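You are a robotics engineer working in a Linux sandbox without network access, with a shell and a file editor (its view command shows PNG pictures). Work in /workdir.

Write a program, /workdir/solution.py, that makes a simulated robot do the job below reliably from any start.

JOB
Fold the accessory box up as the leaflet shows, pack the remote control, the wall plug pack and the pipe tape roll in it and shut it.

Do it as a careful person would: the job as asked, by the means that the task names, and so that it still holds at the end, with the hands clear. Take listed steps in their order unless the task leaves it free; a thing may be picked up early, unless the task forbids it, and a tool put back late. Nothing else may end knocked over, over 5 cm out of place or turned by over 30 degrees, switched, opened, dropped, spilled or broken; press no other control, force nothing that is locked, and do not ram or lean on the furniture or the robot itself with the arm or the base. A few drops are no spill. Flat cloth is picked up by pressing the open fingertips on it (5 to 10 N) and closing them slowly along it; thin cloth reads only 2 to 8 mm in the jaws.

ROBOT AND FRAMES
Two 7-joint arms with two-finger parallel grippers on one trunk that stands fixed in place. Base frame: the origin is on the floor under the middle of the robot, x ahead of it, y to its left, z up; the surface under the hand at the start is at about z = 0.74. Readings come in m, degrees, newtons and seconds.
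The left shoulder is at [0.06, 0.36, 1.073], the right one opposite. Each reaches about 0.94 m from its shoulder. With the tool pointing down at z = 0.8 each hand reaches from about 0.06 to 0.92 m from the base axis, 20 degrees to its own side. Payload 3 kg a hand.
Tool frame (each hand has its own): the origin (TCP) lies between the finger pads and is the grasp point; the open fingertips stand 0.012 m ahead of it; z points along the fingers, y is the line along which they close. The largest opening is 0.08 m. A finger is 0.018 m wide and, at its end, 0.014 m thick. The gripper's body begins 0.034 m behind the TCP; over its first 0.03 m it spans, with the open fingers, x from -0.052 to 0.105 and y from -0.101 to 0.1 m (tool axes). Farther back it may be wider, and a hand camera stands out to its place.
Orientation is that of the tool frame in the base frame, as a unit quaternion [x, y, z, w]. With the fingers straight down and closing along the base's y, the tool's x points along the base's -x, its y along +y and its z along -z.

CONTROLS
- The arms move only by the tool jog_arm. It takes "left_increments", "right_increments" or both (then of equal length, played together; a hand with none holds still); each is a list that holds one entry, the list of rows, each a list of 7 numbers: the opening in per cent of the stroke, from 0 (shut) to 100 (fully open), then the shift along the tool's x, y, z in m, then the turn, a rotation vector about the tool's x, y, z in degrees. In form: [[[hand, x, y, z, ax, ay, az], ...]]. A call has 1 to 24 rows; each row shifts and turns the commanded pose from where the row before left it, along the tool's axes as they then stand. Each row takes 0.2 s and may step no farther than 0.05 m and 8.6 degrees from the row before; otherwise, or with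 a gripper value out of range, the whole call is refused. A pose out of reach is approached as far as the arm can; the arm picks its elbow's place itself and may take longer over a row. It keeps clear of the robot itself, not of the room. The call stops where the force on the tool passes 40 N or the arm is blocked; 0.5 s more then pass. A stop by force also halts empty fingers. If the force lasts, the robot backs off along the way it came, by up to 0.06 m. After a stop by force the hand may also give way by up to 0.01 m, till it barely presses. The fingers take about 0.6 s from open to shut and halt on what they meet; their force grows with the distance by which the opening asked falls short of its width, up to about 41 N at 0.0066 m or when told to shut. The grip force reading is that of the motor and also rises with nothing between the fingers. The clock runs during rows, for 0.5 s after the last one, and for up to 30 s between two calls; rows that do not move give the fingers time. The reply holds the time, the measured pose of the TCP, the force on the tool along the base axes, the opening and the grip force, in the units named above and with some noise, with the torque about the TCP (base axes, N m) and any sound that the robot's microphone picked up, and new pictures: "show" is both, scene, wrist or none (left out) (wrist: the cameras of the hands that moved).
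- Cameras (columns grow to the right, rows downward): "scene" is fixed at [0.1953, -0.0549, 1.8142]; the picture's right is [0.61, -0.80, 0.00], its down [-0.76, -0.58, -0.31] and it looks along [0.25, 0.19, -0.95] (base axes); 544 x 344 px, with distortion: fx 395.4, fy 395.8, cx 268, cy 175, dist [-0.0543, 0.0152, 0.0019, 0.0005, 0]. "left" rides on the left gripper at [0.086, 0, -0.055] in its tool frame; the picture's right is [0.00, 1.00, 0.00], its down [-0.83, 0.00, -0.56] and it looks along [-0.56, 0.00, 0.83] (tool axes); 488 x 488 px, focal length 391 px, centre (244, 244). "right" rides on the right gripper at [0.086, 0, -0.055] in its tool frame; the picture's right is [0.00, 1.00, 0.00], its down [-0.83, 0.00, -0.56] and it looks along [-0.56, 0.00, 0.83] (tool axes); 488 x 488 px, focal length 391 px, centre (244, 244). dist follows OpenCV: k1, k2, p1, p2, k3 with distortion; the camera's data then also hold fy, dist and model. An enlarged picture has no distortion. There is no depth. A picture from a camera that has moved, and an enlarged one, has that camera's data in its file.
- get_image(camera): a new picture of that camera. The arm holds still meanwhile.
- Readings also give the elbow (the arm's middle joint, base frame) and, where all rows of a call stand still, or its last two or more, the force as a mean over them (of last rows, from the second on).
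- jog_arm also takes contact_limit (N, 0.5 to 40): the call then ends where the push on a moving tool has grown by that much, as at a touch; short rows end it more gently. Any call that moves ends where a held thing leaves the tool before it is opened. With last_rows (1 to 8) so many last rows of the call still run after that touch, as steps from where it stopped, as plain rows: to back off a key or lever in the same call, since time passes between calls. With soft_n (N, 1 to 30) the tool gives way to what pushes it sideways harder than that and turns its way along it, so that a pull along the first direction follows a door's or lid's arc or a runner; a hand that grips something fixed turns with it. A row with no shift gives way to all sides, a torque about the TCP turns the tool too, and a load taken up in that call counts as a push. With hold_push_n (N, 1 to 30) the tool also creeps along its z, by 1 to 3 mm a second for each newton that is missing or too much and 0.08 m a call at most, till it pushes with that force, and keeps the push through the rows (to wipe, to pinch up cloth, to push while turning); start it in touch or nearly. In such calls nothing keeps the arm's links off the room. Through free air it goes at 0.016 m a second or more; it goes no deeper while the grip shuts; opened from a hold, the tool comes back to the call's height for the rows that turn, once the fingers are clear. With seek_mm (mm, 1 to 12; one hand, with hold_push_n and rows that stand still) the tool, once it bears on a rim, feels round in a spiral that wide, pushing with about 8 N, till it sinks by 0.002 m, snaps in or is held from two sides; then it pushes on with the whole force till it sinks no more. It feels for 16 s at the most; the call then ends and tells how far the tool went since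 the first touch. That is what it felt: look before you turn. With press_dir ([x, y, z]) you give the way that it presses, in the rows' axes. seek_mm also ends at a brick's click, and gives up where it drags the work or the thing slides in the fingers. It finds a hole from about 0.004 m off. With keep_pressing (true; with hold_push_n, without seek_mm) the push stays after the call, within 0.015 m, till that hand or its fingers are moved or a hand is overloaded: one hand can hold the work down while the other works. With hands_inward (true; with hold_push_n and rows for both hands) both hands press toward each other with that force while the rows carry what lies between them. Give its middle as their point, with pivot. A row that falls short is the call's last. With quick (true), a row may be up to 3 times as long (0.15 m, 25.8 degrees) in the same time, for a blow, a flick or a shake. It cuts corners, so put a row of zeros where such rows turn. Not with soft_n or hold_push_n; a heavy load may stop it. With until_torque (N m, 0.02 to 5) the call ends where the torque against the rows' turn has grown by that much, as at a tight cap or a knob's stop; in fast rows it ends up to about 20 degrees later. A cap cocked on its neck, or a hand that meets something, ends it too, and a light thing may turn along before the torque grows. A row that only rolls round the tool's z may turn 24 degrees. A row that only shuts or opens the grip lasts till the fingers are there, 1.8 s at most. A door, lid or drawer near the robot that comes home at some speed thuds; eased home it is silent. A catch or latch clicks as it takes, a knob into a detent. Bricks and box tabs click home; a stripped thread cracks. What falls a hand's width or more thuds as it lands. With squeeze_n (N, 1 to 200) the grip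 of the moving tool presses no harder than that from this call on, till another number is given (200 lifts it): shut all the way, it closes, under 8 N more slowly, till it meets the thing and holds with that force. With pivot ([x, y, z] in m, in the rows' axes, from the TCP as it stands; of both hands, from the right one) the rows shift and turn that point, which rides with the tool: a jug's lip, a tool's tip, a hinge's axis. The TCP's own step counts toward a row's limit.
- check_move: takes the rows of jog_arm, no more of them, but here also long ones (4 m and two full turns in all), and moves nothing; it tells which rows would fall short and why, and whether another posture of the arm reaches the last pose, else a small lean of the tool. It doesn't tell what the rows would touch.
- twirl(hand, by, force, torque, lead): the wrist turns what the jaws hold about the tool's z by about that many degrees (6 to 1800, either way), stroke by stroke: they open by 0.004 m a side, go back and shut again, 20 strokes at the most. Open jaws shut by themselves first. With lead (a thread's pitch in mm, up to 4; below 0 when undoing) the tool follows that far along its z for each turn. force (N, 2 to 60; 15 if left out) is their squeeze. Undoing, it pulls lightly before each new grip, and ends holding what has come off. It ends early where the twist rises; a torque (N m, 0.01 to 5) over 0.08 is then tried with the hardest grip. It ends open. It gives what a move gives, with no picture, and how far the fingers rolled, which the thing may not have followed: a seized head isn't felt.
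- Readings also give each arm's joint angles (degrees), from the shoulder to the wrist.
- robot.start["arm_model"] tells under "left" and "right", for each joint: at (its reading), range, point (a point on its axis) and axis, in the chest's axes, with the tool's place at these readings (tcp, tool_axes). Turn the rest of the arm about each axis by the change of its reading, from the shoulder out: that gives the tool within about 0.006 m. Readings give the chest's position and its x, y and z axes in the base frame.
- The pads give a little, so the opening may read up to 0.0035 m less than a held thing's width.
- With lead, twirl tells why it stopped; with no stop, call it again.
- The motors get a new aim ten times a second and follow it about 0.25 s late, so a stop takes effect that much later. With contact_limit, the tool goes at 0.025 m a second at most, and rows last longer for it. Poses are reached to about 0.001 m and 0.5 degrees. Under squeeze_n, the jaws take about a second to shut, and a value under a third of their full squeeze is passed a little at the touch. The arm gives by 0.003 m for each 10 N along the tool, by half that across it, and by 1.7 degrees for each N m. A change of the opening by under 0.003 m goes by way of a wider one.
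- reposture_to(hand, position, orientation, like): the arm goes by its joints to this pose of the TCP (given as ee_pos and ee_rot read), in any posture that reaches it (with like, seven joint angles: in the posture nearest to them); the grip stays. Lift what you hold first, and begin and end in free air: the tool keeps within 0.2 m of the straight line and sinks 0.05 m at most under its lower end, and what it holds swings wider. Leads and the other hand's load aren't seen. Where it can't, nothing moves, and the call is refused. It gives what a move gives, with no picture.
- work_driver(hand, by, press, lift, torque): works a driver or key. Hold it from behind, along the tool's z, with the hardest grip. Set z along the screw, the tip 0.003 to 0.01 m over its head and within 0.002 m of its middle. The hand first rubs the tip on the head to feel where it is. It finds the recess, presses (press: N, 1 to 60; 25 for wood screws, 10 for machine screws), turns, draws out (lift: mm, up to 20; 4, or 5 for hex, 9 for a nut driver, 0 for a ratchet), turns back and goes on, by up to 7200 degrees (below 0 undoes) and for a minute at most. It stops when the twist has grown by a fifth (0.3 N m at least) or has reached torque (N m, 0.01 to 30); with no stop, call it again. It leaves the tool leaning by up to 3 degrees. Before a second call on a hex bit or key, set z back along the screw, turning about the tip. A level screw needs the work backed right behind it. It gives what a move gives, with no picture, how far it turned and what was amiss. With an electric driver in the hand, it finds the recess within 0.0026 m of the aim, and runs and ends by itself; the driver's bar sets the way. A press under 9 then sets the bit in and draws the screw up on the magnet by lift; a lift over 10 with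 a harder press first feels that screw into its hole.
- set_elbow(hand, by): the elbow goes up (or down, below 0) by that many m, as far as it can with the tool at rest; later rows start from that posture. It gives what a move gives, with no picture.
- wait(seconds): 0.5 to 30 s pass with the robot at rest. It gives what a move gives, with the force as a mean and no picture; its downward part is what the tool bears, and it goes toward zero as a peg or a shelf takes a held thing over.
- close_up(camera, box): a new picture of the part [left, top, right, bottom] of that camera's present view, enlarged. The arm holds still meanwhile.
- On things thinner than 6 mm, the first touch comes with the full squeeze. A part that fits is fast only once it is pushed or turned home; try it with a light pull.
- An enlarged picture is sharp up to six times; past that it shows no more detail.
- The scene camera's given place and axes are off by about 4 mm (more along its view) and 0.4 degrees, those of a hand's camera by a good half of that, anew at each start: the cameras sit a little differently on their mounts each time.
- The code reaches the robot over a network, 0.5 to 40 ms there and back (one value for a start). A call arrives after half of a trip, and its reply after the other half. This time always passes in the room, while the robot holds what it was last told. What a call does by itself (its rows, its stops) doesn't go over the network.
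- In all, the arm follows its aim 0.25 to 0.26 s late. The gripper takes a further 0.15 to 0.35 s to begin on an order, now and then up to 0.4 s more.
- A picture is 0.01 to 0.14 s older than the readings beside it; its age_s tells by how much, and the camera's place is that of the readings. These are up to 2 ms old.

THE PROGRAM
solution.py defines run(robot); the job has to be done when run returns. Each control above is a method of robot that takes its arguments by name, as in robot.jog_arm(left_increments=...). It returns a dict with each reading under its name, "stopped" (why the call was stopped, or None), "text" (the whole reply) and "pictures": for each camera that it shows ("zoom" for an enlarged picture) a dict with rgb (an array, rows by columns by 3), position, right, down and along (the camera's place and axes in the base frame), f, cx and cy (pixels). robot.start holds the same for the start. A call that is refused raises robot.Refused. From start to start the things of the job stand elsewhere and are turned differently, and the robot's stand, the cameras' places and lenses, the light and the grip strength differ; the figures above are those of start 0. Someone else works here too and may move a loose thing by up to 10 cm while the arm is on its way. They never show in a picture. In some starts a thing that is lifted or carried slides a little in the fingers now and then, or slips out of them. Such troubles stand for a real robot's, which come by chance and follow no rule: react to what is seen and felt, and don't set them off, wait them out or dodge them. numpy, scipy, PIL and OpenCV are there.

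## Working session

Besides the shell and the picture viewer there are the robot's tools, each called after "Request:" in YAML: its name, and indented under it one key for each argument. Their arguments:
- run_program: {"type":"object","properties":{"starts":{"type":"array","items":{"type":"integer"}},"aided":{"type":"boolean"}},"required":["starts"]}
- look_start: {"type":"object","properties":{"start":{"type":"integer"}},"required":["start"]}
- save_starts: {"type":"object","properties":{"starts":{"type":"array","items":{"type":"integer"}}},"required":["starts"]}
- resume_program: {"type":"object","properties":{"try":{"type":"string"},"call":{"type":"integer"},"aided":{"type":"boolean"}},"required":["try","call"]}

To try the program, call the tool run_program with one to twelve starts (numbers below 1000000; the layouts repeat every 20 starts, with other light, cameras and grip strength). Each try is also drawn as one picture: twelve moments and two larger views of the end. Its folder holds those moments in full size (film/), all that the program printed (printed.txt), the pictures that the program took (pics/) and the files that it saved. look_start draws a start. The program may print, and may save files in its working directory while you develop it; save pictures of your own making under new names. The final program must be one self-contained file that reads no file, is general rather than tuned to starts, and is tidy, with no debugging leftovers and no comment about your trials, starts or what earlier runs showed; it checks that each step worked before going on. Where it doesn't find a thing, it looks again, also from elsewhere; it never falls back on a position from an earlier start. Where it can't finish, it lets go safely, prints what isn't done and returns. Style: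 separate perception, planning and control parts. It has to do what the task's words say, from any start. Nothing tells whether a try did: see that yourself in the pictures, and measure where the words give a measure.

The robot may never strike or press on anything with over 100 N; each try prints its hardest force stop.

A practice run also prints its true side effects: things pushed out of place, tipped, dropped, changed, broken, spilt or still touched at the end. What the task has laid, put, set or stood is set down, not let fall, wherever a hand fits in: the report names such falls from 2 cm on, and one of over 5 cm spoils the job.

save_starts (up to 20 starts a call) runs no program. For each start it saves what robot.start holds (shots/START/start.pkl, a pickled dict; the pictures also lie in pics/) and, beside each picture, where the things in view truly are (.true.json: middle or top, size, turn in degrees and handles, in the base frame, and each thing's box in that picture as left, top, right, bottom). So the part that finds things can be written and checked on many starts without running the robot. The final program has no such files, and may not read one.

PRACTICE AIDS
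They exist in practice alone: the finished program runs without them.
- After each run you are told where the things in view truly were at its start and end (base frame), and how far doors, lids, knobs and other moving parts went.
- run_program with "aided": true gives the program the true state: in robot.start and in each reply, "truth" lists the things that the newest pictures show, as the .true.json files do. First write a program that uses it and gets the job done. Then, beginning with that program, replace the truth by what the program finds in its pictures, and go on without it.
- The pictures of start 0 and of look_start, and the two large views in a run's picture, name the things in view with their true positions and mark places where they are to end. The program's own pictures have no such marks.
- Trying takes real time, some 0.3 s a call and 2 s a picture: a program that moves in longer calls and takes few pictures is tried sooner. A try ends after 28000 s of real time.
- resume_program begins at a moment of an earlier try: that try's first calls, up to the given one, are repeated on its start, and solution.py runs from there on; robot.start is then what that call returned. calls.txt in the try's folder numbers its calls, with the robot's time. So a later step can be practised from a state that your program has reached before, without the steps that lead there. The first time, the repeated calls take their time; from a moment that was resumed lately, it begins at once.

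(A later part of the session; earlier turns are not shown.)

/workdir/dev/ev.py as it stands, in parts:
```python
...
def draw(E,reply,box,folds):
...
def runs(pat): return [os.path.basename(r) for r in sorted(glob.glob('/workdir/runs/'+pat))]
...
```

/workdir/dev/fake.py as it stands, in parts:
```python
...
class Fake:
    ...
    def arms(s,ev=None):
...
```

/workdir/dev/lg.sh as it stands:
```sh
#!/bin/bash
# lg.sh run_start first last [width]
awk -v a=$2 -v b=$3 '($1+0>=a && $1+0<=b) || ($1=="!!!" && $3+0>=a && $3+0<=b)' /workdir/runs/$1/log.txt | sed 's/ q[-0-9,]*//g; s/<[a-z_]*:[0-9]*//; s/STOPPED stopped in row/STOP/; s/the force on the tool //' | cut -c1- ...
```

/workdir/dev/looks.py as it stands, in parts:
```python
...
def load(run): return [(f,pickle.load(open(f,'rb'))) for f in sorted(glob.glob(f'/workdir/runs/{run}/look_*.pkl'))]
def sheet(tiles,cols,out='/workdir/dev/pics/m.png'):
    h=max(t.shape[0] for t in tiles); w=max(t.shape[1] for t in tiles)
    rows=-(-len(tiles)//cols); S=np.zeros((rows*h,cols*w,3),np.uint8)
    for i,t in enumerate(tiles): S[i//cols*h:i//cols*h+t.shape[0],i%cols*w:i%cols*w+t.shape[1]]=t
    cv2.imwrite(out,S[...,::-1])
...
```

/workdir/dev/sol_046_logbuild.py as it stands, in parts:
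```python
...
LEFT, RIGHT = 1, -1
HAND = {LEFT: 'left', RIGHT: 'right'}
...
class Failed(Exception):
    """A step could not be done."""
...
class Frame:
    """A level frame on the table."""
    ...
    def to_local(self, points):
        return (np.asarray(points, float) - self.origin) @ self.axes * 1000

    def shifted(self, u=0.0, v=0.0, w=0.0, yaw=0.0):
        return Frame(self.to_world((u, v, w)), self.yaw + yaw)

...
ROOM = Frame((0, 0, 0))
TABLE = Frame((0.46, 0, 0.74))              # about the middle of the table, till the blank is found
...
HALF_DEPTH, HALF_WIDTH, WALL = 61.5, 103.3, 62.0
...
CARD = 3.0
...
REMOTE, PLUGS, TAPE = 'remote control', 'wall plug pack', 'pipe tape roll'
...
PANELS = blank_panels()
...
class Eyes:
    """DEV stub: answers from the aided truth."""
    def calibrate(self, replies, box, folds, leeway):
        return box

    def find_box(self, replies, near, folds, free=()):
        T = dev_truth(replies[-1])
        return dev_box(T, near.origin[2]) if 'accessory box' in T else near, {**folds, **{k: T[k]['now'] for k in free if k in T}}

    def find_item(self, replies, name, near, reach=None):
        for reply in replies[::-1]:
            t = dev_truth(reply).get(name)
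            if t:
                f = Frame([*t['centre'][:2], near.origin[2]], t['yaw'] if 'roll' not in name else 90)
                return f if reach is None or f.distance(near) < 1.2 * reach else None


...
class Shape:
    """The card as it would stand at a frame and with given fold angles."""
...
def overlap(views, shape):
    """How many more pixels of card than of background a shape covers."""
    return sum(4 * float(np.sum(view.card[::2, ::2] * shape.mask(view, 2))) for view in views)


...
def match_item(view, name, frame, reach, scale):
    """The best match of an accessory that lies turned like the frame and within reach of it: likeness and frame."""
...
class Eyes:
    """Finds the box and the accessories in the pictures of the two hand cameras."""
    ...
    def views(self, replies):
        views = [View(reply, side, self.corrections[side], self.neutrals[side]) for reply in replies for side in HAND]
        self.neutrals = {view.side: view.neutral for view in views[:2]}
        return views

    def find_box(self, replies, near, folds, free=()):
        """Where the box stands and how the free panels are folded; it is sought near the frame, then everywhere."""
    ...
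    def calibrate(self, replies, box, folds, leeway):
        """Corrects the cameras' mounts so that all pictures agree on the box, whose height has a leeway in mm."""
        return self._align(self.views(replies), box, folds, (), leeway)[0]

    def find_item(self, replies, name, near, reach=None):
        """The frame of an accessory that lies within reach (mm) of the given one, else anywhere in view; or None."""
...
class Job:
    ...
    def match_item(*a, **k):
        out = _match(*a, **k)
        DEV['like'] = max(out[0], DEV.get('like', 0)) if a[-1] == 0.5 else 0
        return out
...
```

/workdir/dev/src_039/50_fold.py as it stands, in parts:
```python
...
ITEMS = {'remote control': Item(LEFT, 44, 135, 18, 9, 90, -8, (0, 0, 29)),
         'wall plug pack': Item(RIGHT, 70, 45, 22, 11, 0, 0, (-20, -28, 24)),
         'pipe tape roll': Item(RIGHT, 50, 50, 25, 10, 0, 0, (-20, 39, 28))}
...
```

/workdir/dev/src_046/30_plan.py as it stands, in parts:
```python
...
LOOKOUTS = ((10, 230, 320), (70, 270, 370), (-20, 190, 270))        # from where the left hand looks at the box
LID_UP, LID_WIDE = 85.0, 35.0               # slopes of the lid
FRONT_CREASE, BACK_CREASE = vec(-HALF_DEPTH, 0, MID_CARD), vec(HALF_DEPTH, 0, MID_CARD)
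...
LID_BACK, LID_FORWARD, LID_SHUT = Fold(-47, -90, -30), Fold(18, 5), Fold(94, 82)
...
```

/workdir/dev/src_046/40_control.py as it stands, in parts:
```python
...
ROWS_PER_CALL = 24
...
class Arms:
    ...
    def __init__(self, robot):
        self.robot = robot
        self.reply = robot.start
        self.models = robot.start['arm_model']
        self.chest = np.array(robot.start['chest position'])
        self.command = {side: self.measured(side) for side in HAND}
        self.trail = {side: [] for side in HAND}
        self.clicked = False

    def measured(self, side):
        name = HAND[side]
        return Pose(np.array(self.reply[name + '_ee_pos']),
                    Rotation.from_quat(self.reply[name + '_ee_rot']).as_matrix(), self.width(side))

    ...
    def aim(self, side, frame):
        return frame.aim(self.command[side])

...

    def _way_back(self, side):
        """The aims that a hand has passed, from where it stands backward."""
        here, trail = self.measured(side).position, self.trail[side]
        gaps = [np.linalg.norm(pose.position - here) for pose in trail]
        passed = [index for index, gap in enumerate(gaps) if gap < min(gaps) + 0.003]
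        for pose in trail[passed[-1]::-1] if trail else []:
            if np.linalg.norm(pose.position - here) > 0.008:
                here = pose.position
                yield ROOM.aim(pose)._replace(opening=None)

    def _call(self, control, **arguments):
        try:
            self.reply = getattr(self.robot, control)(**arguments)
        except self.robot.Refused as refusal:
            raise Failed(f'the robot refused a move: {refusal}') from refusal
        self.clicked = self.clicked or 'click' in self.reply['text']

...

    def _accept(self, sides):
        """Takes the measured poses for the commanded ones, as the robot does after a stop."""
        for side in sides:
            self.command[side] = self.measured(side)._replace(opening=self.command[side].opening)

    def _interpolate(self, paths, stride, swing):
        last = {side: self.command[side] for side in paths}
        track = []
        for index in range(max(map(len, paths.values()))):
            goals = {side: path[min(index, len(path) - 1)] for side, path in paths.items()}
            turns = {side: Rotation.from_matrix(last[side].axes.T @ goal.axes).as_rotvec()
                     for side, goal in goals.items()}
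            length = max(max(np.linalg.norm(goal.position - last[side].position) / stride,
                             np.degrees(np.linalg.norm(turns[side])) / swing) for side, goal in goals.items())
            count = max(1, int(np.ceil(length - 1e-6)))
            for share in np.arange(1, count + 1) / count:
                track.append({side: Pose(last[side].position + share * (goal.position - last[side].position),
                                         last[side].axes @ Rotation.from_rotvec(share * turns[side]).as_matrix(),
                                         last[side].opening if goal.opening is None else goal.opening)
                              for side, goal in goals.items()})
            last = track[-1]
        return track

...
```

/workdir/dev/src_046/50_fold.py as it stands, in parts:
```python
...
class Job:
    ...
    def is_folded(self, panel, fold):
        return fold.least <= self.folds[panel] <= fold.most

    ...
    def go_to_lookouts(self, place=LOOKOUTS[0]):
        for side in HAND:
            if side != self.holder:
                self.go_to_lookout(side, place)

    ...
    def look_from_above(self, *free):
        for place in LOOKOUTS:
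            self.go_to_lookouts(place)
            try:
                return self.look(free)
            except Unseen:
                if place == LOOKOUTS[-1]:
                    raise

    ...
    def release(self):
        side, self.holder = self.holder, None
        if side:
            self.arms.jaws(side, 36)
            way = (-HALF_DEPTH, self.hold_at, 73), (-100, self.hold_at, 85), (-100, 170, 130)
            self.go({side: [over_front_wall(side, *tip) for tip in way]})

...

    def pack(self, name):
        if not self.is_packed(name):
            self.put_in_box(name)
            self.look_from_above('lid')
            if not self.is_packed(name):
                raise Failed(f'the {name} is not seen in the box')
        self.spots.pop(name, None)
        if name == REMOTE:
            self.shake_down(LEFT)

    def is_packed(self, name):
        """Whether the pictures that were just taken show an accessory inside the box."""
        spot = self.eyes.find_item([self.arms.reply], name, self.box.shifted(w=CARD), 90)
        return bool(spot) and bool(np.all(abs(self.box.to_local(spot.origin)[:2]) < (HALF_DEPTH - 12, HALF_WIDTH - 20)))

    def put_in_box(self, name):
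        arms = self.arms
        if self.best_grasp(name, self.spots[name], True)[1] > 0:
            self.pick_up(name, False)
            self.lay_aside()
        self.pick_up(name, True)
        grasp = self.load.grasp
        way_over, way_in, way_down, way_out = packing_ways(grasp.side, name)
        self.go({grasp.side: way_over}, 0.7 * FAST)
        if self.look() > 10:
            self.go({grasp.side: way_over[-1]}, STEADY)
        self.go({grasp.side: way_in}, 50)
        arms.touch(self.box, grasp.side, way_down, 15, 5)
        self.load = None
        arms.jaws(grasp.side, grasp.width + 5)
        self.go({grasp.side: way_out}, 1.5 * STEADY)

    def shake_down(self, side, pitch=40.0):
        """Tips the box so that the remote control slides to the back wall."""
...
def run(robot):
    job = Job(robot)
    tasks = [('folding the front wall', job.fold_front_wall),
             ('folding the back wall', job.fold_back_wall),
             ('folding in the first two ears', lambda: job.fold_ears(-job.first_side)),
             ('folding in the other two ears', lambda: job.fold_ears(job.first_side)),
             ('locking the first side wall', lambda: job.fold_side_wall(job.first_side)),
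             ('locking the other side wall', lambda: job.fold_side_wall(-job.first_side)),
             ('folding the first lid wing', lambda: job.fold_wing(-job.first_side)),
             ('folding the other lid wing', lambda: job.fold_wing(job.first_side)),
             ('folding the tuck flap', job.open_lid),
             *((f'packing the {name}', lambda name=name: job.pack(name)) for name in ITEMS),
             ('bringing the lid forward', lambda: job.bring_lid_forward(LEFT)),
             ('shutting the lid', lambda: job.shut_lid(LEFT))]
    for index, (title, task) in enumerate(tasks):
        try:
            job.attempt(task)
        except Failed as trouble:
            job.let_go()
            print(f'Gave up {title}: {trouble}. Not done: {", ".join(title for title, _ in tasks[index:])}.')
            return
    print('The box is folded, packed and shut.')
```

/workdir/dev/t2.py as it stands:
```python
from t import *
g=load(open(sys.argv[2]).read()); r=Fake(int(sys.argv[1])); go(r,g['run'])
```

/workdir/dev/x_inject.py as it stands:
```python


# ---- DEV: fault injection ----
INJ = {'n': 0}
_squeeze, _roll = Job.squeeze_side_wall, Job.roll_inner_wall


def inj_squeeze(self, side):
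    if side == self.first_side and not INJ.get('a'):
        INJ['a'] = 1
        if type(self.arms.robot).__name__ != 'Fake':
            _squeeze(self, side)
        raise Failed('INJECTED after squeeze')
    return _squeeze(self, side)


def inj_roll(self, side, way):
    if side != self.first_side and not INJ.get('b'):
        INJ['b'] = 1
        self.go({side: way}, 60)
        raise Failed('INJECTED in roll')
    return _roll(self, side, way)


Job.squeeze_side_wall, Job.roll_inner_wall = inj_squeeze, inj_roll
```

View /workdir/pics/m.png

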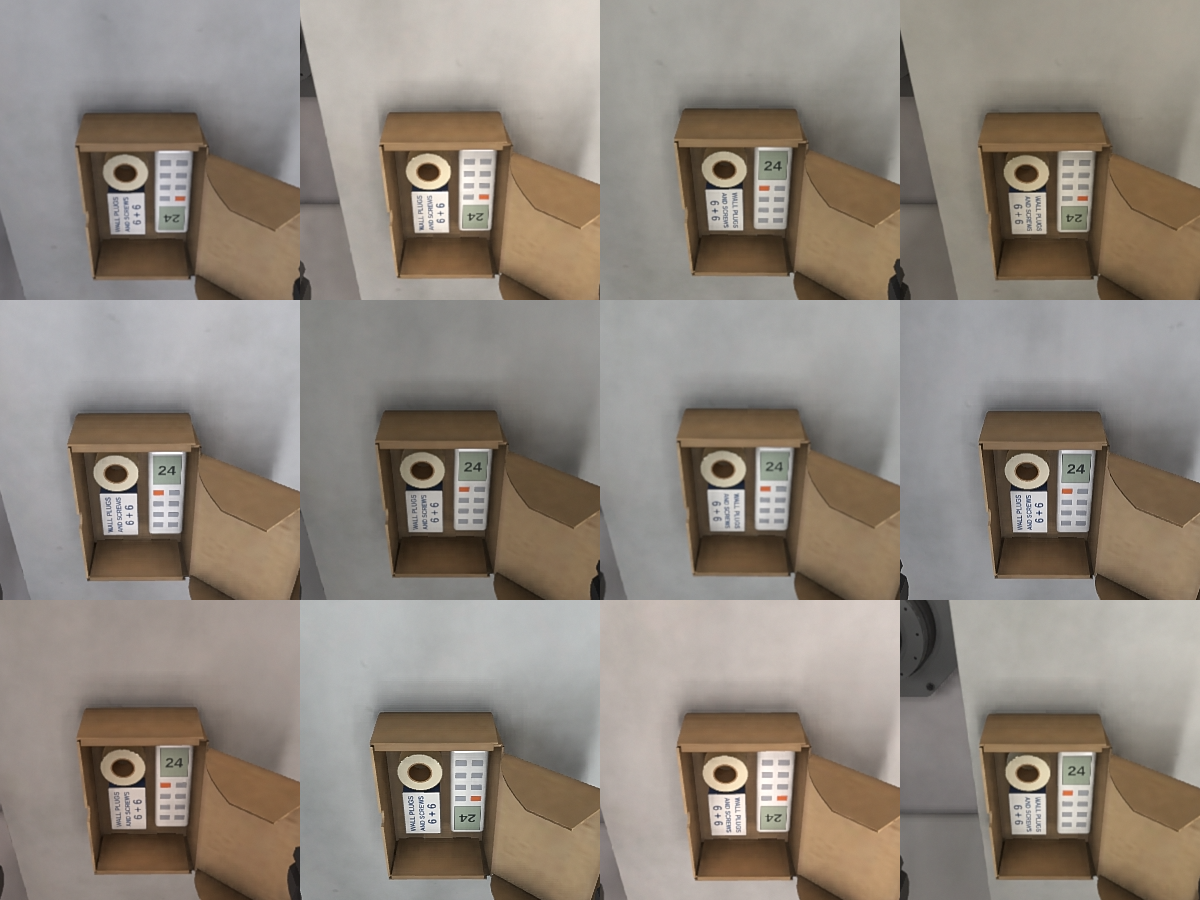

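```bash
cd /workdir/dev; cat looks.py | head -60; cat ev2.py | head -70; grep -h 'SEEN' ../runs/046_*/log.txt | grep -E ' t [0-9]+/' | awk '{print $NF, $0}' | grep -v bw | cut -d' ' -f2- | tr '\n' ';' | cut -c1-2500
```

```text
import pickle,glob,sys,cv2,numpy as np
def load(run): return [(f,pickle.load(open(f,'rb'))) for f in sorted(glob.glob(f'/workdir/runs/{run}/look_*.pkl'))]
def sheet(tiles,cols,out='/workdir/dev/pics/m.png'):
    h=max(t.shape[0] for t in tiles); w=max(t.shape[1] for t in tiles)
    rows=-(-len(tiles)//cols); S=np.zeros((rows*h,cols*w,3),np.uint8)
    for i,t in enumerate(tiles): S[i//cols*h:i//cols*h+t.shape[0],i%cols*w:i%cols*w+t.shape[1]]=t
    cv2.imwrite(out,S[...,::-1])
if __name__=='__main__':
    L=load(sys.argv[1])
    if len(sys.argv)==2:
        for i,(f,d) in enumerate(L): print(i,f[-7:-4],'<'.join(d['where'][:2]),d['holder'])
    else:
        T=[]
        for i in map(int,sys.argv[2:]):
            P=L[i][1]['reply']['pictures']; T+=[P[c]['rgb'] for c in('scene','left','right')]
        sheet(T,3)
from ev import *
def free_of(d):
    w=d['where'][1].split(':'); h=d['holder']; s=HAND[-h] if h else ''
    return {'fold_front_wall':['front wall'],'fold_back_wall':['back wall','lid'],'fold_ears':['back wall','lid',s+' front ear',s+' back ear'],
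      'fold_side_wall':['back wall','lid'],'fold_wing':['lid',s+' wing'],'open_lid_wide':['lid','tuck'],'pack':['lid','tuck'],
      'bring_lid_forward':['lid','tuck'],'shut_lid':['lid','front wall']}.get(w[0])
sh=lambda k:''.join(w[0] for w in k.split())
if __name__=='__main__':
  tiles=[]
  for run in runs(sys.argv[1]):
    L=load(run); E,box,R,f0,e0=start(L); out=[]
    T=dev_truth(R[0]); T.update(dev_truth(R[1]))
    for n in ITEMS:
        s=E.find_item(R,n,Frame((.52,.3 if n==REMOTE else -.3,.74)),300); t=T[n]
        out.append(f"{sh(n)} {E.likeness:.2f} "+(str(np.round([*(s.origin[:2]-t['centre'][:2])*1000,wrap(s.yaw-t['yaw'],180)*(n!=TAPE)],1).tolist()) if s else 'NONE'))
    print(run,' '.join(out))
    for i,(f,d) in enumerate(L[2:],2):
        r=d['reply']; T=dev_truth(r); w=d['where']; t0=time.time()
        if not w: continue
        if w[0].startswith('pick_up'):
            hand=min(HAND,key=lambda s:r[HAND[s]+'_ee_pos'][2]); p=np.array(r[HAND[hand]+'_ee_pos'])
            n=min(d['spots'],key=lambda k:np.linalg.norm(d['spots'][k][0][:2]-p[:2]))
            s=E.find_item([r],n,Frame(d['spots'][n][0]),130); t=T[n]
            print('  ',i,sh(n),f'{E.likeness:.2f}',np.round([*(s.origin[:2]-t['centre'][:2])*1000,wrap(s.yaw-t['yaw'],180)*(n!=TAPE)],1).tolist() if s else None,end='')
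        elif w[0].startswith('look'):
            free=free_of(d); prior=Frame(*d['box'])
            try: box,folds=E.find_box([r],prior,d['folds'],free)
            except Failed as e: print('\n  ',i,w[1],'FAILED',round(E.fit,2),end=''); tiles+=draw(E,r,prior,d['folds']); continue
            print('\n  ',i,w[1].split(':')[0][5:],f'{E.fit:.2f}',err(box,T) if 'accessory box' in T else '',' '.join(f"{sh(k)} {folds[k]:.0f}/{T[k]['now']:.0f}" if k in T else f'{sh(k)} {folds[k]:.0f}/?' for k in free),end='')
            if str(i) in sys.argv[2:]: tiles+=draw(E,r,box,folds)
    print()
  if tiles: sheet(tiles[:8],4)
246 SEEN fit 1.00 l -48/? t 56/?;343 SEEN fit 0.97 l 18/? t 55/?;361 SEEN fit 0.92 l 93/? t 73/?;268 SEEN fit 1.00 l -49/? t 53/?;379 SEEN fit 1.00 l 18/? t 56/?;397 SEEN fit 0.99 l 93/? t 85/?;232 SEEN fit 0.98 l -48/? t 55/?;327 SEEN fit 0.96 l 19/? t 57/?;346 SEEN fit 0.93 l 93/? t 85/?;244 SEEN fit 1.00 l -47/? t 52/?;345 SEEN fit 0.97 l 19/? t 55/?;363 SEEN fit 0.93 l 90/? t 85/?;244 SEEN fit 1.00 l -48/? t 54/?;342 SEEN fit 0.99 l 19/? t 56/?;360 SEEN fit 0.98 l 91/? t 85/?;231 SEEN fit 0.98 l -51/? t 53/?;328 SEEN fit 1.00 l 16/? t 56/?;346 SEEN fit 0.97 l 89/? t 85/?;229 SEEN fit 1.00 l -46/? t 55/?;319 SEEN fit 1.00 l 17/? t 56/?;337 SEEN fit 0.98 l 91/? t 85/?;245 SEEN fit 0.98 l -50/? t 24/?;272 SEEN fit 0.96 l -50/? t 28/?;299 SEEN fit 0.97 l -54/? t 35/?;326 SEEN fit 0.99 l -53/? t 56/?;423 SEEN fit 1.00 l 13/? t 61/?;441 SEEN fit 0.95 l 89/? t 85/?;250 SEEN fit 0.97 l -46/? t 58/?;372 SEEN fit 0.93 l 19/? t 57/?;390 SEEN fit 0.97 l 90/? t 85/?;246 SEEN fit 0.99 l -49/? t 53/?;330 SEEN fit 0.99 l 18/? t 56/?;348 SEEN fit 0.97 l 90/? t 85/?;215 SEEN fit 1.00 l -47/? t 55/?;335 SEEN fit 0.98 l 19/? t 55/?;353 SEEN fit 0.95 l 91/? t 85/?;264 SEEN fit 0.99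 l -47/? t 55/?;354 SEEN fit 0.99 l 18/? t 56/?;372 SEEN fit 0.95 l 91/? t 85/?;
```

```bash
cd /workdir/dev; cat ev.py | head -50; cat > ev4.py <<'E'
from ev import *
import glob
def calibrated(run):
    L=load(run); E=Eyes(); R=[L[0][1]['reply'],L[1][1]['reply']]
    folds=dict.fromkeys(PANELS,0.0)
    box,_=E.find_box(R,TABLE,folds); box=E.calibrate(R,box,folds,2.0)
    z=L[-1][1]['box'][0][2]; E.calibrate(R,Frame((*box.origin[:2],z),box.yaw),folds,0.3)
    return L,E
if __name__=='__main__':
    L,E=calibrated(sys.argv[1]); T=[]
    for f,d in L:
        if f[-7:-4] in sys.argv[2:]:
            r=d['reply']; prior=Frame(*d['box'])
            box,folds=E.find_box([r],prior,d['folds'],['lid','tuck'])
            print(f[-7:-4],{k:round(folds[k]) for k in('lid','tuck','back wall','left wing','right wing')},np.round(prior.to_local(box.origin),1))
            V=E.views([r])
            for lid in (-46,-48,-50,-53): print(lid,[int(overlap(V,Shape(box,{**folds,'lid':lid,'tuck':t}))-overlap(V,Shape(box,folds))) for t in range(20,71,5)])
            T+=draw(E,r,box,folds)
    sheet(T,2,'/workdir/pics/m.png')
E
python ev4.py 046_start67 245 326
```

```text
from looks import *
import os,time
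def code(files=('10_geometry.py','20_truth.py','25_eyes.py')):
    g={'__name__':'sol'}; exec(compile(''.join(open('/workdir/dev/src/'+f).read() for f in files),'sol','exec'),g); return g
g=code(); globals().update({k:v for k,v in g.items() if not k.startswith('__')})
def err(box,T):
    t=dev_box(T); return np.round([*t.to_local(box.origin),wrap(box.yaw-t.yaw)],1).tolist()
def start(L,leeway=0.5):
    E=Eyes(); flat=dict.fromkeys(PANELS,0.0); R=[L[0][1]['reply'],L[1][1]['reply']]
    box,_=E.find_box(R[:1],TABLE,flat); f0=E.fit; e0=err(box,dev_truth(R[0]))
    box=E.calibrate(R,box,flat,leeway); box=E.calibrate(R,box,flat,leeway)
    return E,box,R,f0,e0
def draw(E,reply,box,folds):
    out=[]
    for v in E.views([reply]):
        im=(v.rgb*(0.6+0.4*v.clear[...,None])).astype(np.uint8).copy(); S=Shape(box,folds); P=S.rim()
        for p in v.project(P)[S.in_sight(v,P)]: cv2.circle(im,tuple(np.round(p).astype(int).tolist()),0,(0,0,255),-1)
        ch,face,o=S.outline(v)
        if len(ch):
            for p in v.project(S.rim(ch,face)): cv2.circle(im,tuple(np.round(p).astype(int).tolist()),1,(255,0,0),-1)
        out.append(im)
    return out
def runs(pat): return [os.path.basename(r) for r in sorted(glob.glob('/workdir/runs/'+pat))]
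if __name__=='__main__':
    for run in runs(sys.argv[1]):
        L=load(run); t=time.time()
        try: E,box,R,f0,e0=start(L,float(sys.argv[2]))
        except Failed as e: print(run,e); continue
        print(run,f'{f0:.2f}',e0,f'{E.fit:.2f}',err(box,dev_truth(R[1])),np.round(E.corrections[1],1).tolist(),np.round(E.corrections[-1],1).tolist(),f'{time.time()-t:.1f}s')
245 {'lid': -50, 'tuck': 24, 'back wall': 86, 'left wing': 100, 'right wing': 102} [ 1.3 -0.2  0. ]
-46 [-1174, -1228, -1263, -1294, -1346, -1390, -1446, -1510, -1570, -1674, -1886]
-48 [-386, -445, -471, -487, -503, -557, -613, -681, -737, -813, -945]
-50 [-149, -61, -97, -108, -108, -123, -137, -161, -249, -325, -409]
-53 [-1299, -1111, -971, -908, -906, -930, -946, -954, -926, -961, -1045]
326 {'lid': -53, 'tuck': 56, 'back wall': 87, 'left wing': 100, 'right wing': 102} [0.8 0.6 0. ]
-46 [-2562, -2587, -2659, -2695, -2743, -2779, -2807, -2863, -2959, -3171, -3255]
-48 [-1658, -1688, -1728, -1769, -1833, -1881, -1941, -1997, -2069, -2149, -2369]
-50 [-671, -711, -731, -763, -785, -841, -898, -982, -1042, -1094, -1198]
-53 [-93, 21, 96, 63, 43, 37, 48, 36, -54, -142, -234]
```

View /workdir/pics/m.png

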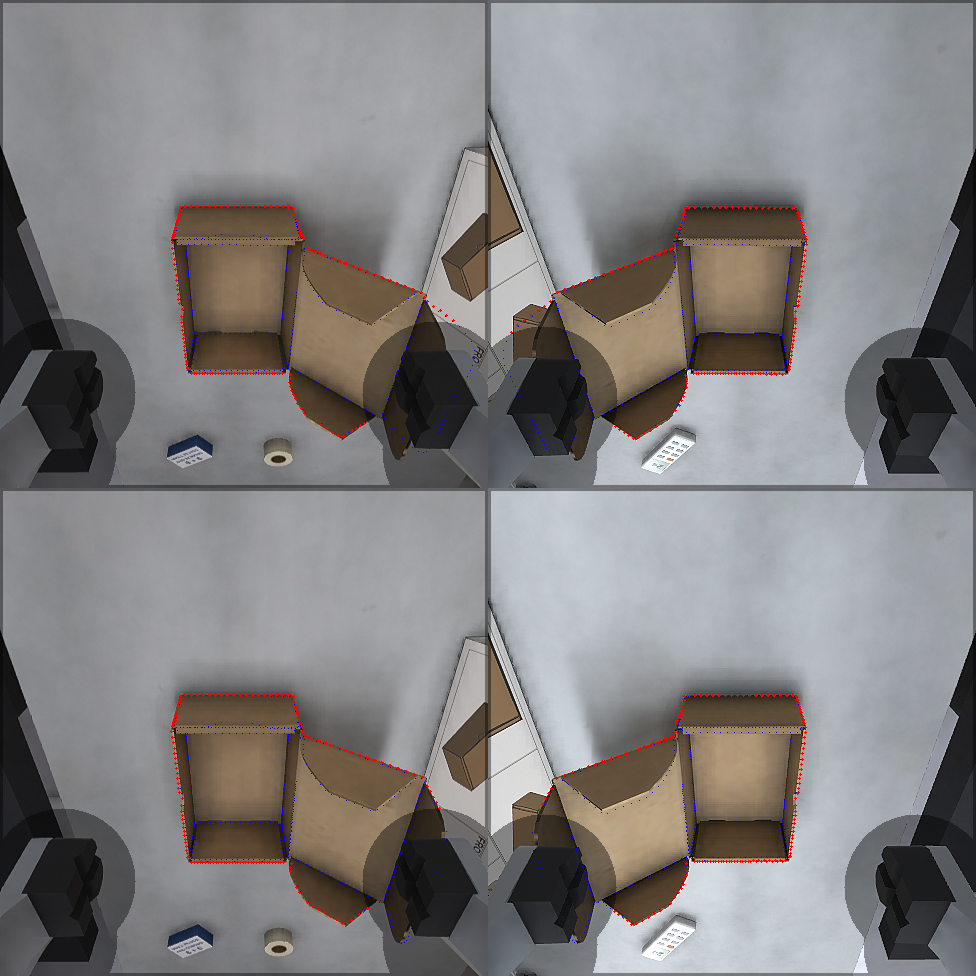

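```bash
cd /workdir/dev; ./lg.sh 046_start61 20 33 190; echo; ./lg.sh 046_start63 50 74 170 | grep -v go_to_lookout; echo; grep -B6 -A6 STOPPED ../runs/046_start66/log.txt | sed -E 's/ q[-0-9,]+//g' | cut -c1-200
```

```text
 20  55.6 pin:3  | l [48.9,-30.2,8.2] F[3,1,20] o0.0
 21  57.1 pin:3  | l [48.8,-30.2,8.2] F[4,-1,21] o0.0
 22  58.4 pin:3  | l [48.8,-30.2,8.1] F[3,0,26] o0.0
 23  59.8 pin:3  | l [48.7,-30.2,8.1] F[6,0,23] o0.0
 24  61.9 pry_front_wall:12  | l [48.8,-30.2,8.1] F[7,0,23] o0.0 | r [-127.4,-31.2,1.8] F[-3,0,0] o0.0
 25  64.0 pry_front_wall:12  | l [48.7,-30.2,8.1] F[8,0,22] o0.0 | r [-127.3,-31.2,1.4] F[-7,-1,1] o0.0
 26  65.9 pry_front_wall:12  | l [48.9,-30.2,8.2] F[8,0,22] o0.0 | r [-127.1,-31.3,1.3] F[-16,1,2] o0.0
 27  67.2 pry_front_wall:12  | l [48.9,-30.2,8.2] F[8,0,22] o0.0 | r [-127.0,-31.3,1.3] F[-16,1,2] o0.0
 28  68.5 pry_front_wall:12  | l [49.2,-30.2,8.2] F[9,-1,21] o0.0 | r [-126.6,-31.6,1.4] F[-18,1,2] o0.0
 29  70.7 pry_front_wall:19  | l [43.7,-30.1,8.2] F[10,-3,21] o0.0 | r [-131.7,-32.1,8.5] F[-15,0,-1] o0.0
 30  72.6 pry_front_wall:19  | l [43.9,-30.1,8.2] F[10,-3,21] o0.0 | r [-130.5,-31.9,15.0] F[-16,-1,-1] o0.0
 31  73.8 pry_front_wall:19  | l [45.1,-28.9,8.5] F[0,2,4] o0.0 | r [-128.7,-32.0,17.8] F[0,0,0] o0.0 STOP 4 (left hand): passed its limit at 40 N (the readings
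!!! FAIL 31 ['raise_front_wall', 'pry_front_wall'] stopped in row 4 (left hand): passed its limit at 40 N (the readings are from 
 32  75.1 withdraw:13  | l [44.5,-29.2,9.4] F[0,1,0] o0.0 | r [-129.1,-31.8,17.7] F[1,-1,1] o0.0
 33  79.9 withdraw:16  | l [37.7,88.5,152.2] F[0,0,0] o0.0

 50 117.2 grip_leaning_wall:6  | l [-81.8,70.3,129.9] F[0,0,0] o79.8
 51 118.3 grip_leaning_wall:7  | l [-82.3,68.6,89.9] F[0,-1,0] o47.9
 52 119.2 lower_over_wall:2 
 52 SEEN fit 0.99 
 53 121.0 lower_over_wall:4  | l [-82.3,69.4,30.0] F[0,0,1] o47.9
 54 122.4 grip_leaning_wall:9  | l [-83.0,69.5,30.0] F[0,0,0] o20.8
 55 124.3 grip_leaning_wall:10  | l [-60.8,69.0,31.1] F[0,0,1] o5.0
 56 125.6 check_hold:3 
 57 127.0 check_hold:3 
 58 128.3 check_hold:3 
!!! FAIL 58 ['hold', 'check_hold'] the left hand does not have the front wall in its jaws
 59 129.2 withdraw:13  | l [-60.6,69.4,32.3] F[0,0,0] o5.1
 60 130.5 withdraw:15  | l [-60.6,69.4,32.3] F[0,0,0] o25.4
 61 133.2 withdraw:16  | l [-81.5,70.7,129.3] F[0,0,0] o25.3
 62 134.2 withdraw:13  | r [3.8,-240.8,320.8] F[1,-1,0] o79.6
 63 135.1 withdraw:16  | r [4.2,-241.9,319.8] F[1,-1,0] o79.6
 66 138.8 look_again:5 
 66 SEEN fit 0.97 bw -0/? l -0/? t 1/? low -0/? liw 1/? row 0/? riw 0/? fw 62/?
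 67 141.6 grip_leaning_wall:6  | l [-82.8,69.7,129.2] F[-1,0,0] o80.1
 68 142.7 grip_leaning_wall:7  | l [-82.5,70.2,89.2] F[0,0,0] o48.9
 69 143.6 lower_over_wall:2 
 69 SEEN fit 0.98 
 70 145.3 lower_over_wall:4  | l [-83.2,67.6,29.8] F[0,0,0] o48.9
 71 146.6 grip_leaning_wall:9  | l [-83.2,67.6,29.8] F[0,0,0] o21.9
 72 149.0 grip_leaning_wall:10  | l [-61.9,69.6,29.7] F[0,0,2] o2.8
 73 149.9 drag:3  | l [-61.6,70.3,29.8] F[0,0,0] o2.8
 74 150.7 swing_base_over:5  | l [-61.7,69.9,29.9] F[0,0,0] o2.8

  8  34.8 raise_front_wall:8<fold_front_wall:2  | l [40.0,150.3,200.0] F[-1,1,0] o80.1
  9  38.2 raise_front_wall:9<fold_front_wall:2  | r [-90.1,-30.2,100.4] F[1,1,0] o79.9
 10  39.9 hover_over_blank:1<raise_front_wall:10  | l [45.9,-29.5,58.9] F[0,1,0] o0.1 | r [-100.8,-30.1,71.1] F[-1,1,0] o0.0
 11  40.9 hover_over_blank:2<raise_front_wall:10  | l [46.3,-29.1,58.6] F[0,0,0] o0.1
 11 SEEN fit 0.97 
 12  42.8 feel_table:2<raise_front_wall:12  | r [-84.4,-29.4,7.8] F[0,-1,0] o0.0
 13  44.9 feel_table:3<raise_front_wall:12  | r [-85.5,-30.5,3.6] F[0,1,0] o0.0 STOPPED stopped in row 8 (right hand): the force on the tool changed by as much as was asked; the 
 14  46.0 hover_over_blank:1<feel_table:6  | l [47.8,-30.0,60.2] F[0,-1,1] o0.1 | r [-101.1,-29.9,68.2] F[1,0,-1] o0.0
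 15  46.9 hover_over_blank:2<feel_table:6  | l [48.2,-29.8,60.2] F[0,0,0] o0.1
 15 SEEN fit 0.95 
 16  49.4 pry_front_wall:4<raise_front_wall:15  | l [47.6,-28.2,11.8] F[-1,-1,-1] o0.1 | r [-138.4,-30.4,3.8] F[0,1,0] o0.0
 17  50.4 pry_front_wall:5<raise_front_wall:15  | r [-136.8,-29.3,2.0] F[-1,0,0] o0.0
 18  52.5 pry_front_wall:6<raise_front_wall:15  | r [-129.0,-29.5,2.1] F[1,-1,0] o0.0
--
168 376.0 raise_side_flap:19<lock_side_wall:2  | l [-60.5,71.1,27.0] F[0,1,7] o2.6 | r [-0.4,-137.8,99.1] F[0,-2,1] o0.0
169 377.3 raise_side_flap:20<lock_side_wall:2  | l [-60.6,71.0,27.0] F[0,2,10] o2.6 | r [0.0,-164.0,96.8] F[0,-1,-1] o55.5
170 379.8 roll_inner_wall:2<lock_side_wall:9  | l [-60.7,71.0,26.9] F[0,0,9] o2.6 | r [0.1,-86.8,61.4] F[-1,0,2] o55.5
171 380.8 roll_inner_wall:3<lock_side_wall:9  | l [-60.7,71.0,26.9] F[0,1,9] o2.6 | r [0.4,-84.2,48.6] F[0,0,3] o55.5
172 382.3 roll_inner_wall:4<lock_side_wall:9  | l [-61.4,71.6,26.9] F[1,-1,2] o2.6 | r [0.3,-83.7,48.4] F[-1,0,2] o55.9
173 384.6 roll_inner_wall:5<lock_side_wall:9  | l [-61.1,70.6,26.9] F[-1,-2,4] o2.6 | r [-0.2,-93.9,28.8] F[0,3,4] o22.5
174 386.5 squeeze_side_wall:3<press_tabs_home:4  | l [-60.7,70.7,27.0] F[1,-5,3] o2.6 | r [0.3,-99.2,30.3] F[-2,2,8] o9.1 STOPPED stopped in row 6 (left hand): the force on the tool passed its limit a
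175 387.4 press_tabs_home:7<lock_side_wall:10  | l [-61.2,70.0,29.0] F[2,-2,-1] o2.4 | r [0.5,-99.7,30.7] F[0,1,2] o9.1
176 388.2 press_tabs_home:8<lock_side_wall:10  | l [-61.2,70.0,29.4] F[0,1,0] o2.4 | r [0.4,-99.7,31.9] F[-1,-1,0] o9.1
177 390.5 squeeze_side_wall:3<press_tabs_home:4  | l [-61.5,68.9,30.3] F[0,-2,0] o2.6 | r [-0.0,-100.8,26.1] F[0,2,0] o9.2
178 392.1 press_wall_top:3<press_tabs_home:5  | r [-0.1,-100.7,26.6] F[0,1,0] o9.4
179 394.7 press_wall_top:4<press_tabs_home:5  | l [-61.8,69.7,29.7] F[0,0,-1] o2.6 | r [0.4,-99.9,21.2] F[0,-1,6] o9.4 HEARD: click, click
180 395.4 press_tabs_home:8<lock_side_wall:10  | l [-62.3,69.2,29.8] F[0,0,0] o2.6 | r [-0.4,-100.8,21.5] F[1,-1,0] o9.4
```

```bash
cd /workdir/dev; ./lg.sh 046_start68 251 290 170 | grep -v go_to_lookout; echo; ./lg.sh 046_start70 249 275 170 | grep -v go_to_lookout; grep -h -i -E 'fall|fell|drop' ../runs/046_start68/*.txt ../runs/046_start70/*.txt | cut -c1-200 | head
```

```text
251 539.2 pick_up:8  | l [89.7,399.8,127.8] F[0,0,0] o79.7
252 540.1 pick_up:9  | l [89.1,399.3,67.4] F[1,-1,0] o79.7
253 541.0 pick_up:10 
253 ITEM remote control like 0.90 [0.55  0.4   0.738]
254 544.0 close_on:3  | l [87.5,398.8,34.5] F[0,0,1] o79.7
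255 545.8 close_on:4  | l [89.2,399.0,6.7] F[0,0,1] o79.7
256 548.3 close_on:6  | l [89.0,399.0,6.1] F[0,0,0] o43.4
257 549.3 close_on:10  | l [88.8,399.1,20.6] F[0,0,-1] o43.4
258 550.0 close_on:10  | l [88.1,398.5,36.5] F[0,-1,-1] o43.4
259 552.5 put_in_box:8  | l [-4.0,243.5,79.2] F[-1,-1,0] o0.0 | r [10.3,-230.9,320.0] F[-1,-1,0] o79.9 STOP 10 (left hand): the held thing left the tool; the commanded po
!!! FAIL 259 ['put_in_box', 'go'] stopped in row 10 (left hand): the held thing left the tool; the commanded pose is now the measured 
260 553.5 withdraw:13  | l [-3.8,244.4,79.8] F[0,1,1] o0.0 | r [10.9,-230.4,319.9] F[0,0,0] o79.9
261 558.8 withdraw:16  | l [-22.9,99.9,91.2] F[1,-1,0] o0.0
262 564.2 withdraw:16  | l [61.4,356.8,89.3] F[0,0,1] o0.0
263 565.2 withdraw:16  | l [61.2,356.6,89.8] F[0,0,0] o0.0
264 568.7 withdraw:16  | l [88.6,401.9,128.3] F[-1,0,1] o0.0
265 569.7 withdraw:13  | r [10.8,-230.4,320.8] F[0,-1,-1] o79.9
266 570.6 withdraw:16 
269 575.3 look_again:5 
269 SEEN fit 0.95 bw 85/? l -48/? t 54/? fw 89/?
269 ITEM remote control like 0.30 None
270 580.0 pick_up:8  | l [89.7,399.5,127.4] F[1,1,0] o79.6
271 581.0 pick_up:9  | l [90.0,398.0,67.7] F[0,-1,1] o79.6 | r [10.6,-229.9,321.0] F[0,0,0] o79.9
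272 581.9 pick_up:10 
272 ITEM remote control like 0.83 [0.504 0.326 0.738]
273 585.1 pick_up:15 
274 586.2 pick_up:16  | l [88.4,397.5,127.3] F[-1,0,0] o79.6
275 587.5 pick_up:8  | l [44.1,325.7,128.1] F[0,0,0] o79.6
276 588.4 pick_up:9  | l [44.9,324.4,67.2] F[-1,0,0] o79.6
277 589.4 pick_up:10  | l [44.5,324.3,66.9] F[0,0,0] o79.6
277 ITEM remote control like 0.91 [0.504 0.321 0.738]
278 591.9 close_on:3  | l [44.1,320.4,36.3] F[0,0,0] o79.6 | r [10.5,-229.9,321.3] F[0,0,1] o79.9
279 593.7 close_on:4  | l [44.3,321.3,6.2] F[0,1,1] o79.6 | r [10.8,-229.9,321.0] F[1,1,1] o79.9
280 596.0 close_on:6  | l [44.3,321.2,6.2] F[0,0,0] o43.1
281 597.0 close_on:10  | l [43.8,320.5,21.2] F[0,-1,-1] o43.1
282 597.7 close_on:10  | l [43.7,321.2,37.0] F[1,0,-1] o43.1
283 601.0 put_in_box:8  | l [-14.7,-1.4,91.3] F[0,-2,0] o43.1
284 602.0 put_in_box:9 
284 SEEN fit 0.93 
285 604.1 put_in_box:11  | l [-0.5,-1.0,43.2] F[1,-1,-1] o43.1
286 605.6 put_in_box:12  | l [-0.2,0.4,29.1] F[0,0,-1] o43.1
287 607.0 put_in_box:14  | l [-0.6,-0.2,29.0] F[0,0,0] o49.5
288 609.9 put_in_box:15  | l [-29.2,198.8,129.8] F[0,0,1] o49.5

249 530.6 pick_up:10 
249 ITEM wall plug pack like 0.84 [ 0.634 -0.33   0.74 ]
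250 532.7 close_on:3  | r [171.9,-329.2,38.3] F[0,0,1] o79.8
251 534.4 close_on:4  | r [171.3,-329.6,10.5] F[0,-1,1] o79.8
252 536.5 close_on:6  | r [171.2,-329.6,10.5] F[0,0,0] o69.2
253 537.4 close_on:10  | r [170.9,-329.5,23.8] F[0,-1,-1] o69.2
254 538.2 close_on:10  | r [170.7,-329.8,40.6] F[-1,-1,-1] o69.2
255 540.3 put_in_box:8  | l [9.7,232.6,320.7] F[0,0,1] o80.0 | r [0.5,-218.5,84.5] F[0,1,1] o0.1 STOP 9 (right hand): the held thing left the tool; the commanded pose is 
!!! FAIL 255 ['put_in_box', 'go'] stopped in row 9 (right hand): the held thing left the tool; the commanded pose is now the measured 
256 541.2 withdraw:13  | l [10.2,232.3,321.1] F[-1,0,0] o80.0 | r [1.0,-219.8,83.4] F[-1,0,0] o0.1
257 542.1 withdraw:16  | l [11.0,231.4,319.7] F[-1,0,0] o80.0
258 543.0 withdraw:13  | r [1.1,-219.9,84.6] F[0,0,0] o0.1
259 548.4 withdraw:16  | r [-29.7,-171.7,91.6] F[0,0,0] o0.1
260 553.7 withdraw:16  | r [172.2,-332.3,91.0] F[0,0,0] o0.1
261 555.0 withdraw:16  | r [173.2,-331.7,129.0] F[-1,0,0] o0.1
264 559.4 look_again:5 
264 SEEN fit 1.00 bw 84/? l -46/? t 53/? fw 90/?
264 ITEM wall plug pack like 0.36 None
265 563.2 pick_up:8  | r [173.6,-329.5,129.3] F[-1,0,0] o79.9
266 564.2 pick_up:9  | r [173.5,-329.5,68.3] F[-1,0,-1] o79.9
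267 565.1 pick_up:10 
267 ITEM wall plug pack like 0.67 [ 0.55  -0.277  0.74 ]
268 568.1 pick_up:15 
269 569.0 pick_up:16  | r [173.5,-330.0,128.6] F[0,0,0] o79.9
270 570.1 pick_up:8  | l [11.0,231.3,319.8] F[0,0,0] o80.0 | r [88.5,-275.7,129.5] F[0,0,-1] o79.9
271 571.0 pick_up:9  | r [88.3,-275.4,69.9] F[0,0,1] o79.9
272 572.0 pick_up:10  | r [88.6,-275.9,69.7] F[0,0,0] o79.9
272 ITEM wall plug pack like 0.83 [ 0.549 -0.275  0.74 ]
273 574.2 close_on:3  | r [87.7,-274.3,37.8] F[1,0,0] o79.9
274 575.9 close_on:4  | r [88.1,-274.1,10.2] F[-1,0,-1] o79.9
275 578.4 close_on:6  | r [88.0,-274.2,10.3] F[0,0,0] o0.0
```

```bash
cd /workdir/dev; python - <<'E'
p='src/40_control.py'; s=open(p).read()
old=s[s.index("    def _way_back(self, side):"):s.index("    def _call(self")]
new='''    def _way_back(self, side):
        """The aims that a hand has passed, from where it stands backward."""
        here = self.measured(side).position
        for pose in reversed(self.trail[side]):
            if np.linalg.norm(pose.position - here) > 0.008:
                here = pose.position
                yield ROOM.aim(pose)._replace(opening=None)

'''
s=s.replace(old,new)
old=s[s.index("    def _accept(self, sides):"):s.index("    def _interpolate(")]
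new='''    def _accept(self, sides):
        """Takes the measured poses for the commanded ones, as the robot does after a stop; the trails end there."""
        for side in sides:
            now = self.command[side] = self.measured(side)._replace(opening=self.command[side].opening)
            gaps = [np.linalg.norm(pose.position - now.position) + 0.05 * np.linalg.norm(pose.axes - now.axes)
                    for pose in self.trail[side][-ROWS_PER_CALL - 1:]]
            self.trail[side][int(np.argmin(gaps)) - len(gaps):] = [now]

'''
s=s.replace(old,new)
s=s.replace("self.trail = {side: [] for side in HAND}","self.trail = {side: [self.command[side]] for side in HAND}")
open(p,'w').write(s)

p='src/30_plan.py'; s=open(p).read()
s=s.replace("""LID_UP, LID_WIDE = 85.0""","""OVER_TUCK = (130, 230, 330)                 # from here the open lid's tuck flap stands out against the table
LID_UP, LID_WIDE = 85.0""")
open(p,'w').write(s)

p='src/50_fold.py'; s=open(p).read()
old="""        for place in LOOKOUTS:
            self.go_to_lookouts(place)
"""
new="""        wide_open = 'tuck' in free and self.is_folded('lid', LID_BACK)
        for place in (OVER_TUCK, *LOOKOUTS) if wide_open else LOOKOUTS:
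            self.go_to_lookouts(place)
"""
assert old in s; s=s.replace(old,new)
old="""        self.spots.pop(name, None)
        if name == REMOTE:
            self.shake_down(LEFT)
"""
new="""        del self.spots[name]
"""
assert old in s; s=s.replace(old,new)
old="""             *((f'packing the {name}', lambda name=name: job.pack(name)) for name in ITEMS),
"""
new="""             (f'packing the {REMOTE}', lambda: job.pack(REMOTE)),
             (f'making room beside the {REMOTE}', lambda: job.shake_down(LEFT)),
             (f'packing the {PLUGS}', lambda: job.pack(PLUGS)),
             (f'packing the {TAPE}', lambda: job.pack(TAPE)),
"""
assert old in s; s=s.replace(old,new)
open(p,'w').write(s)
E
grep -n "def shake_down" -A12 src/50_fold.py
```

```text
643:    def shake_down(self, side, pitch=40.0):
644-        """Tips the box so that the remote control slides to the back wall."""
645-        self.hold(side)
646-        self.make_room(280)
647-        self.go({side: [self.tipping(angle) for angle in steps(0, pitch, 8)]}, 60)
648-        self.set_down()
649-        self.drag(self.place)
650-        self.release()
651-        self.look_from_above()
652-
653-    # -- shutting --------------------------------------------------------------------------------------
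654-
655-    def bring_lid_forward(self, side):
```

```bash
cd /workdir/dev; cat > ev5.py <<'E'
from ev4 import *
for run in runs(sys.argv[1]):
    L,E=calibrated(run); out=[]
    for f,d in L:
        if d['where'] and d['where'][0].startswith('shake_down'):
            r=d['reply']; prior=Frame(*d['box'])
            box,folds=E.find_box([r],prior,d['folds'],[])
            s=E.find_item([r],REMOTE,box.shifted(w=CARD),90)
            like=max(match_item(v,REMOTE,s,3,0.5)[0] for v in E.views([r])) if s else 0
            out.append((f[-7:-4],round(like,2),np.round(box.to_local(s.origin)[:2],1).tolist() if s else None))
    print(run,out,flush=True)
E
python ev5.py '046_start6[0-5]' > /tmp/a.txt & python ev5.py '046_start6[6-9]' > /tmp/b.txt; python ev5.py '046_start7*' >> /tmp/b.txt; wait; cat /tmp/a.txt /tmp/b.txt
```

```text
046_start60 [('290', 0.81, [37.6, 0.5])]
046_start61 [('311', 0.81, [38.1, 1.0])]
046_start62 [('274', 0.85, [37.0, 0.2])]
046_start63 [('275', 0.82, [37.6, -0.6])]
046_start64 [('288', 0.85, [37.6, -0.4])]
046_start65 [('275', 0.84, [37.0, 1.1])]
046_start66 [('262', 0.85, [37.1, -0.8])]
046_start67 [('357', 0.84, [37.5, 0.2])]
046_start68 [('305', 0.83, [37.5, 1.7])]
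046_start69 [('277', 0.82, [37.0, -0.3])]
046_start70 [('246', 0.81, [37.6, 1.0])]
046_start71 [('298', 0.85, [37.6, -0.9])]
```

```bash
cd /workdir/dev; python - <<'E'
p='src/50_fold.py'; s=open(p).read()
old=s[s.index("    def pack(self, name):"):s.index("    def put_in_box(self, name):")]
new='''    def pack(self, name):
        if not self.is_packed(name):
            self.put_in_box(name)
            self.look_from_above('lid')
            if not self.is_packed(name):
                raise Failed(f'the {name} is not seen in the box')
        del self.spots[name]

    def is_packed(self, name, least_u=12 - HALF_DEPTH):
        """Whether the pictures that were just taken show an accessory inside the box."""
        spot = self.eyes.find_item([self.arms.reply], name, self.box.shifted(w=CARD), 90)
        if not spot:
            return False
        u, v, _ = self.box.to_local(spot.origin)
        return least_u < u < HALF_DEPTH - 12 and abs(v) < HALF_WIDTH - 20

'''
s=s.replace(old,new)
old="""        self.release()
        self.look_from_above()

    # -- shutting"""
new="""        self.release()
        self.look_from_above()
        if not self.is_packed(REMOTE, least_u=30):
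            raise Failed(f'the {REMOTE} does not lie at the back wall')

    # -- shutting"""
assert old in s; s=s.replace(old,new)
open(p,'w').write(s)
E
(python t.py 7 > /tmp/f7.txt 2>&1 &  python t2.py 12 x_inject.py > /tmp/i12.txt 2>&1; wait); grep -E '!!!|shut\.|Gave|EXC' /tmp/f7.txt /tmp/i12.txt | cut -c1-200; grep -E '^(go_to_lookout|open_lid|look_again)' /tmp/f7.txt | cut -c1-200; sed -n 46,60p /tmp/i12.txt | cut -c1-150
```

```text
/tmp/f7.txt:The box is folded, packed and shut.
/tmp/i12.txt:!!! FAIL 46 ['raise_front_wall', 'pry_front_wall'] force on the left tool passed its limit
/tmp/i12.txt:!!! FAIL 167 ['lock_side_wall', 'press_tabs_home'] INJECTED after squeeze
/tmp/i12.txt:!!! FAIL 209 ['fold_side_wall', 'lock_side_wall'] INJECTED in roll
/tmp/i12.txt:The box is folded, packed and shut.
go_to_lookout  gap 0.084 bulge bulge lim 9 r4 low 0.114 ll7 side 0.5  left body/left wall top 0@348; left body/left inner wall 0@368; right body/front wall 0@395; left body/front wall 1@368
open_lid       gap 0.237 bulge bulge lim 56 l4 low 0.416 ll7 side 0.48  
CONTACTS {('table', 'base'): 16, ('table', 'back wall'): 11, ('table', 'left outer wall'): 3, ('table', 'right outer wall'): 6, ('base', 'left tip a')
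 46  73.9 pry_front_wall:24<raise_front_wall:15 box[1,0,2]y0 fw=29 | r [-101.9,-30.1,54.1] F[0,0,0] o-0.0 q37,16,22,149,-15,19,50 STOPPED force on the
!!! FAIL 46 ['raise_front_wall', 'pry_front_wall'] force on the left tool passed its limit
 47  74.8 withdraw:13  | l [45.0,-29.6,9.8] F[0,0,0] o-0.0 q17,27,14,140,76,34,24
 48  78.3 withdraw:16  | l [41.7,60.0,129.9] F[0,0,0] o-0.0 q11,-4,9,158,61,48,36
 49  79.2 withdraw:13  | r [-101.9,-30.1,55.1] F[0,0,0] o-0.0 q36,15,22,149,-14,19,50
 50  84.5 withdraw:16  | r [-92.2,-30.0,100.2] F[0,0,0] o-0.0 q32,8,28,149,-5,26,43
 51  85.4 withdraw:16  | r [-92.2,-30.0,130.0] F[0,0,0] o-0.0 q31,2,30,149,0,31,39
 52  88.3 go_to_lookout:3<go_to_lookouts:3  | l [134.5,148.5,320.1] F[0,0,0] o-0.0 q10,-34,4,151,2,63,-78
 53  89.0 go_to_lookout:5<go_to_lookouts:3  | l [134.4,148.6,320.1] F[0,0,0] o80.0 q10,-34,4,151,2,63,-78
 54  91.8 go_to_lookout:3<go_to_lookouts:3  | r [-37.9,-277.9,320.0] F[0,0,0] o-0.0 q16,-28,10,146,5,62,-68
 55  92.5 go_to_lookout:5<go_to_lookouts:3  | r [-37.9,-278.0,320.1] F[0,0,0] o80.0 q16,-28,10,146,5,62,-68
 56  93.4 look_again:5 
 57  95.8 look_over_table:2<survey:4 box[0,0,2]y0 | l [83.8,134.0,370.2] F[0,0,0] o80.0 q12,-36,6,143,6,80,16
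 58  98.1 look_over_table:2<survey:4  | r [-97.7,-310.2,370.2] F[0,0,0] o80.0 q12,-36,6,144,6,80,16
```

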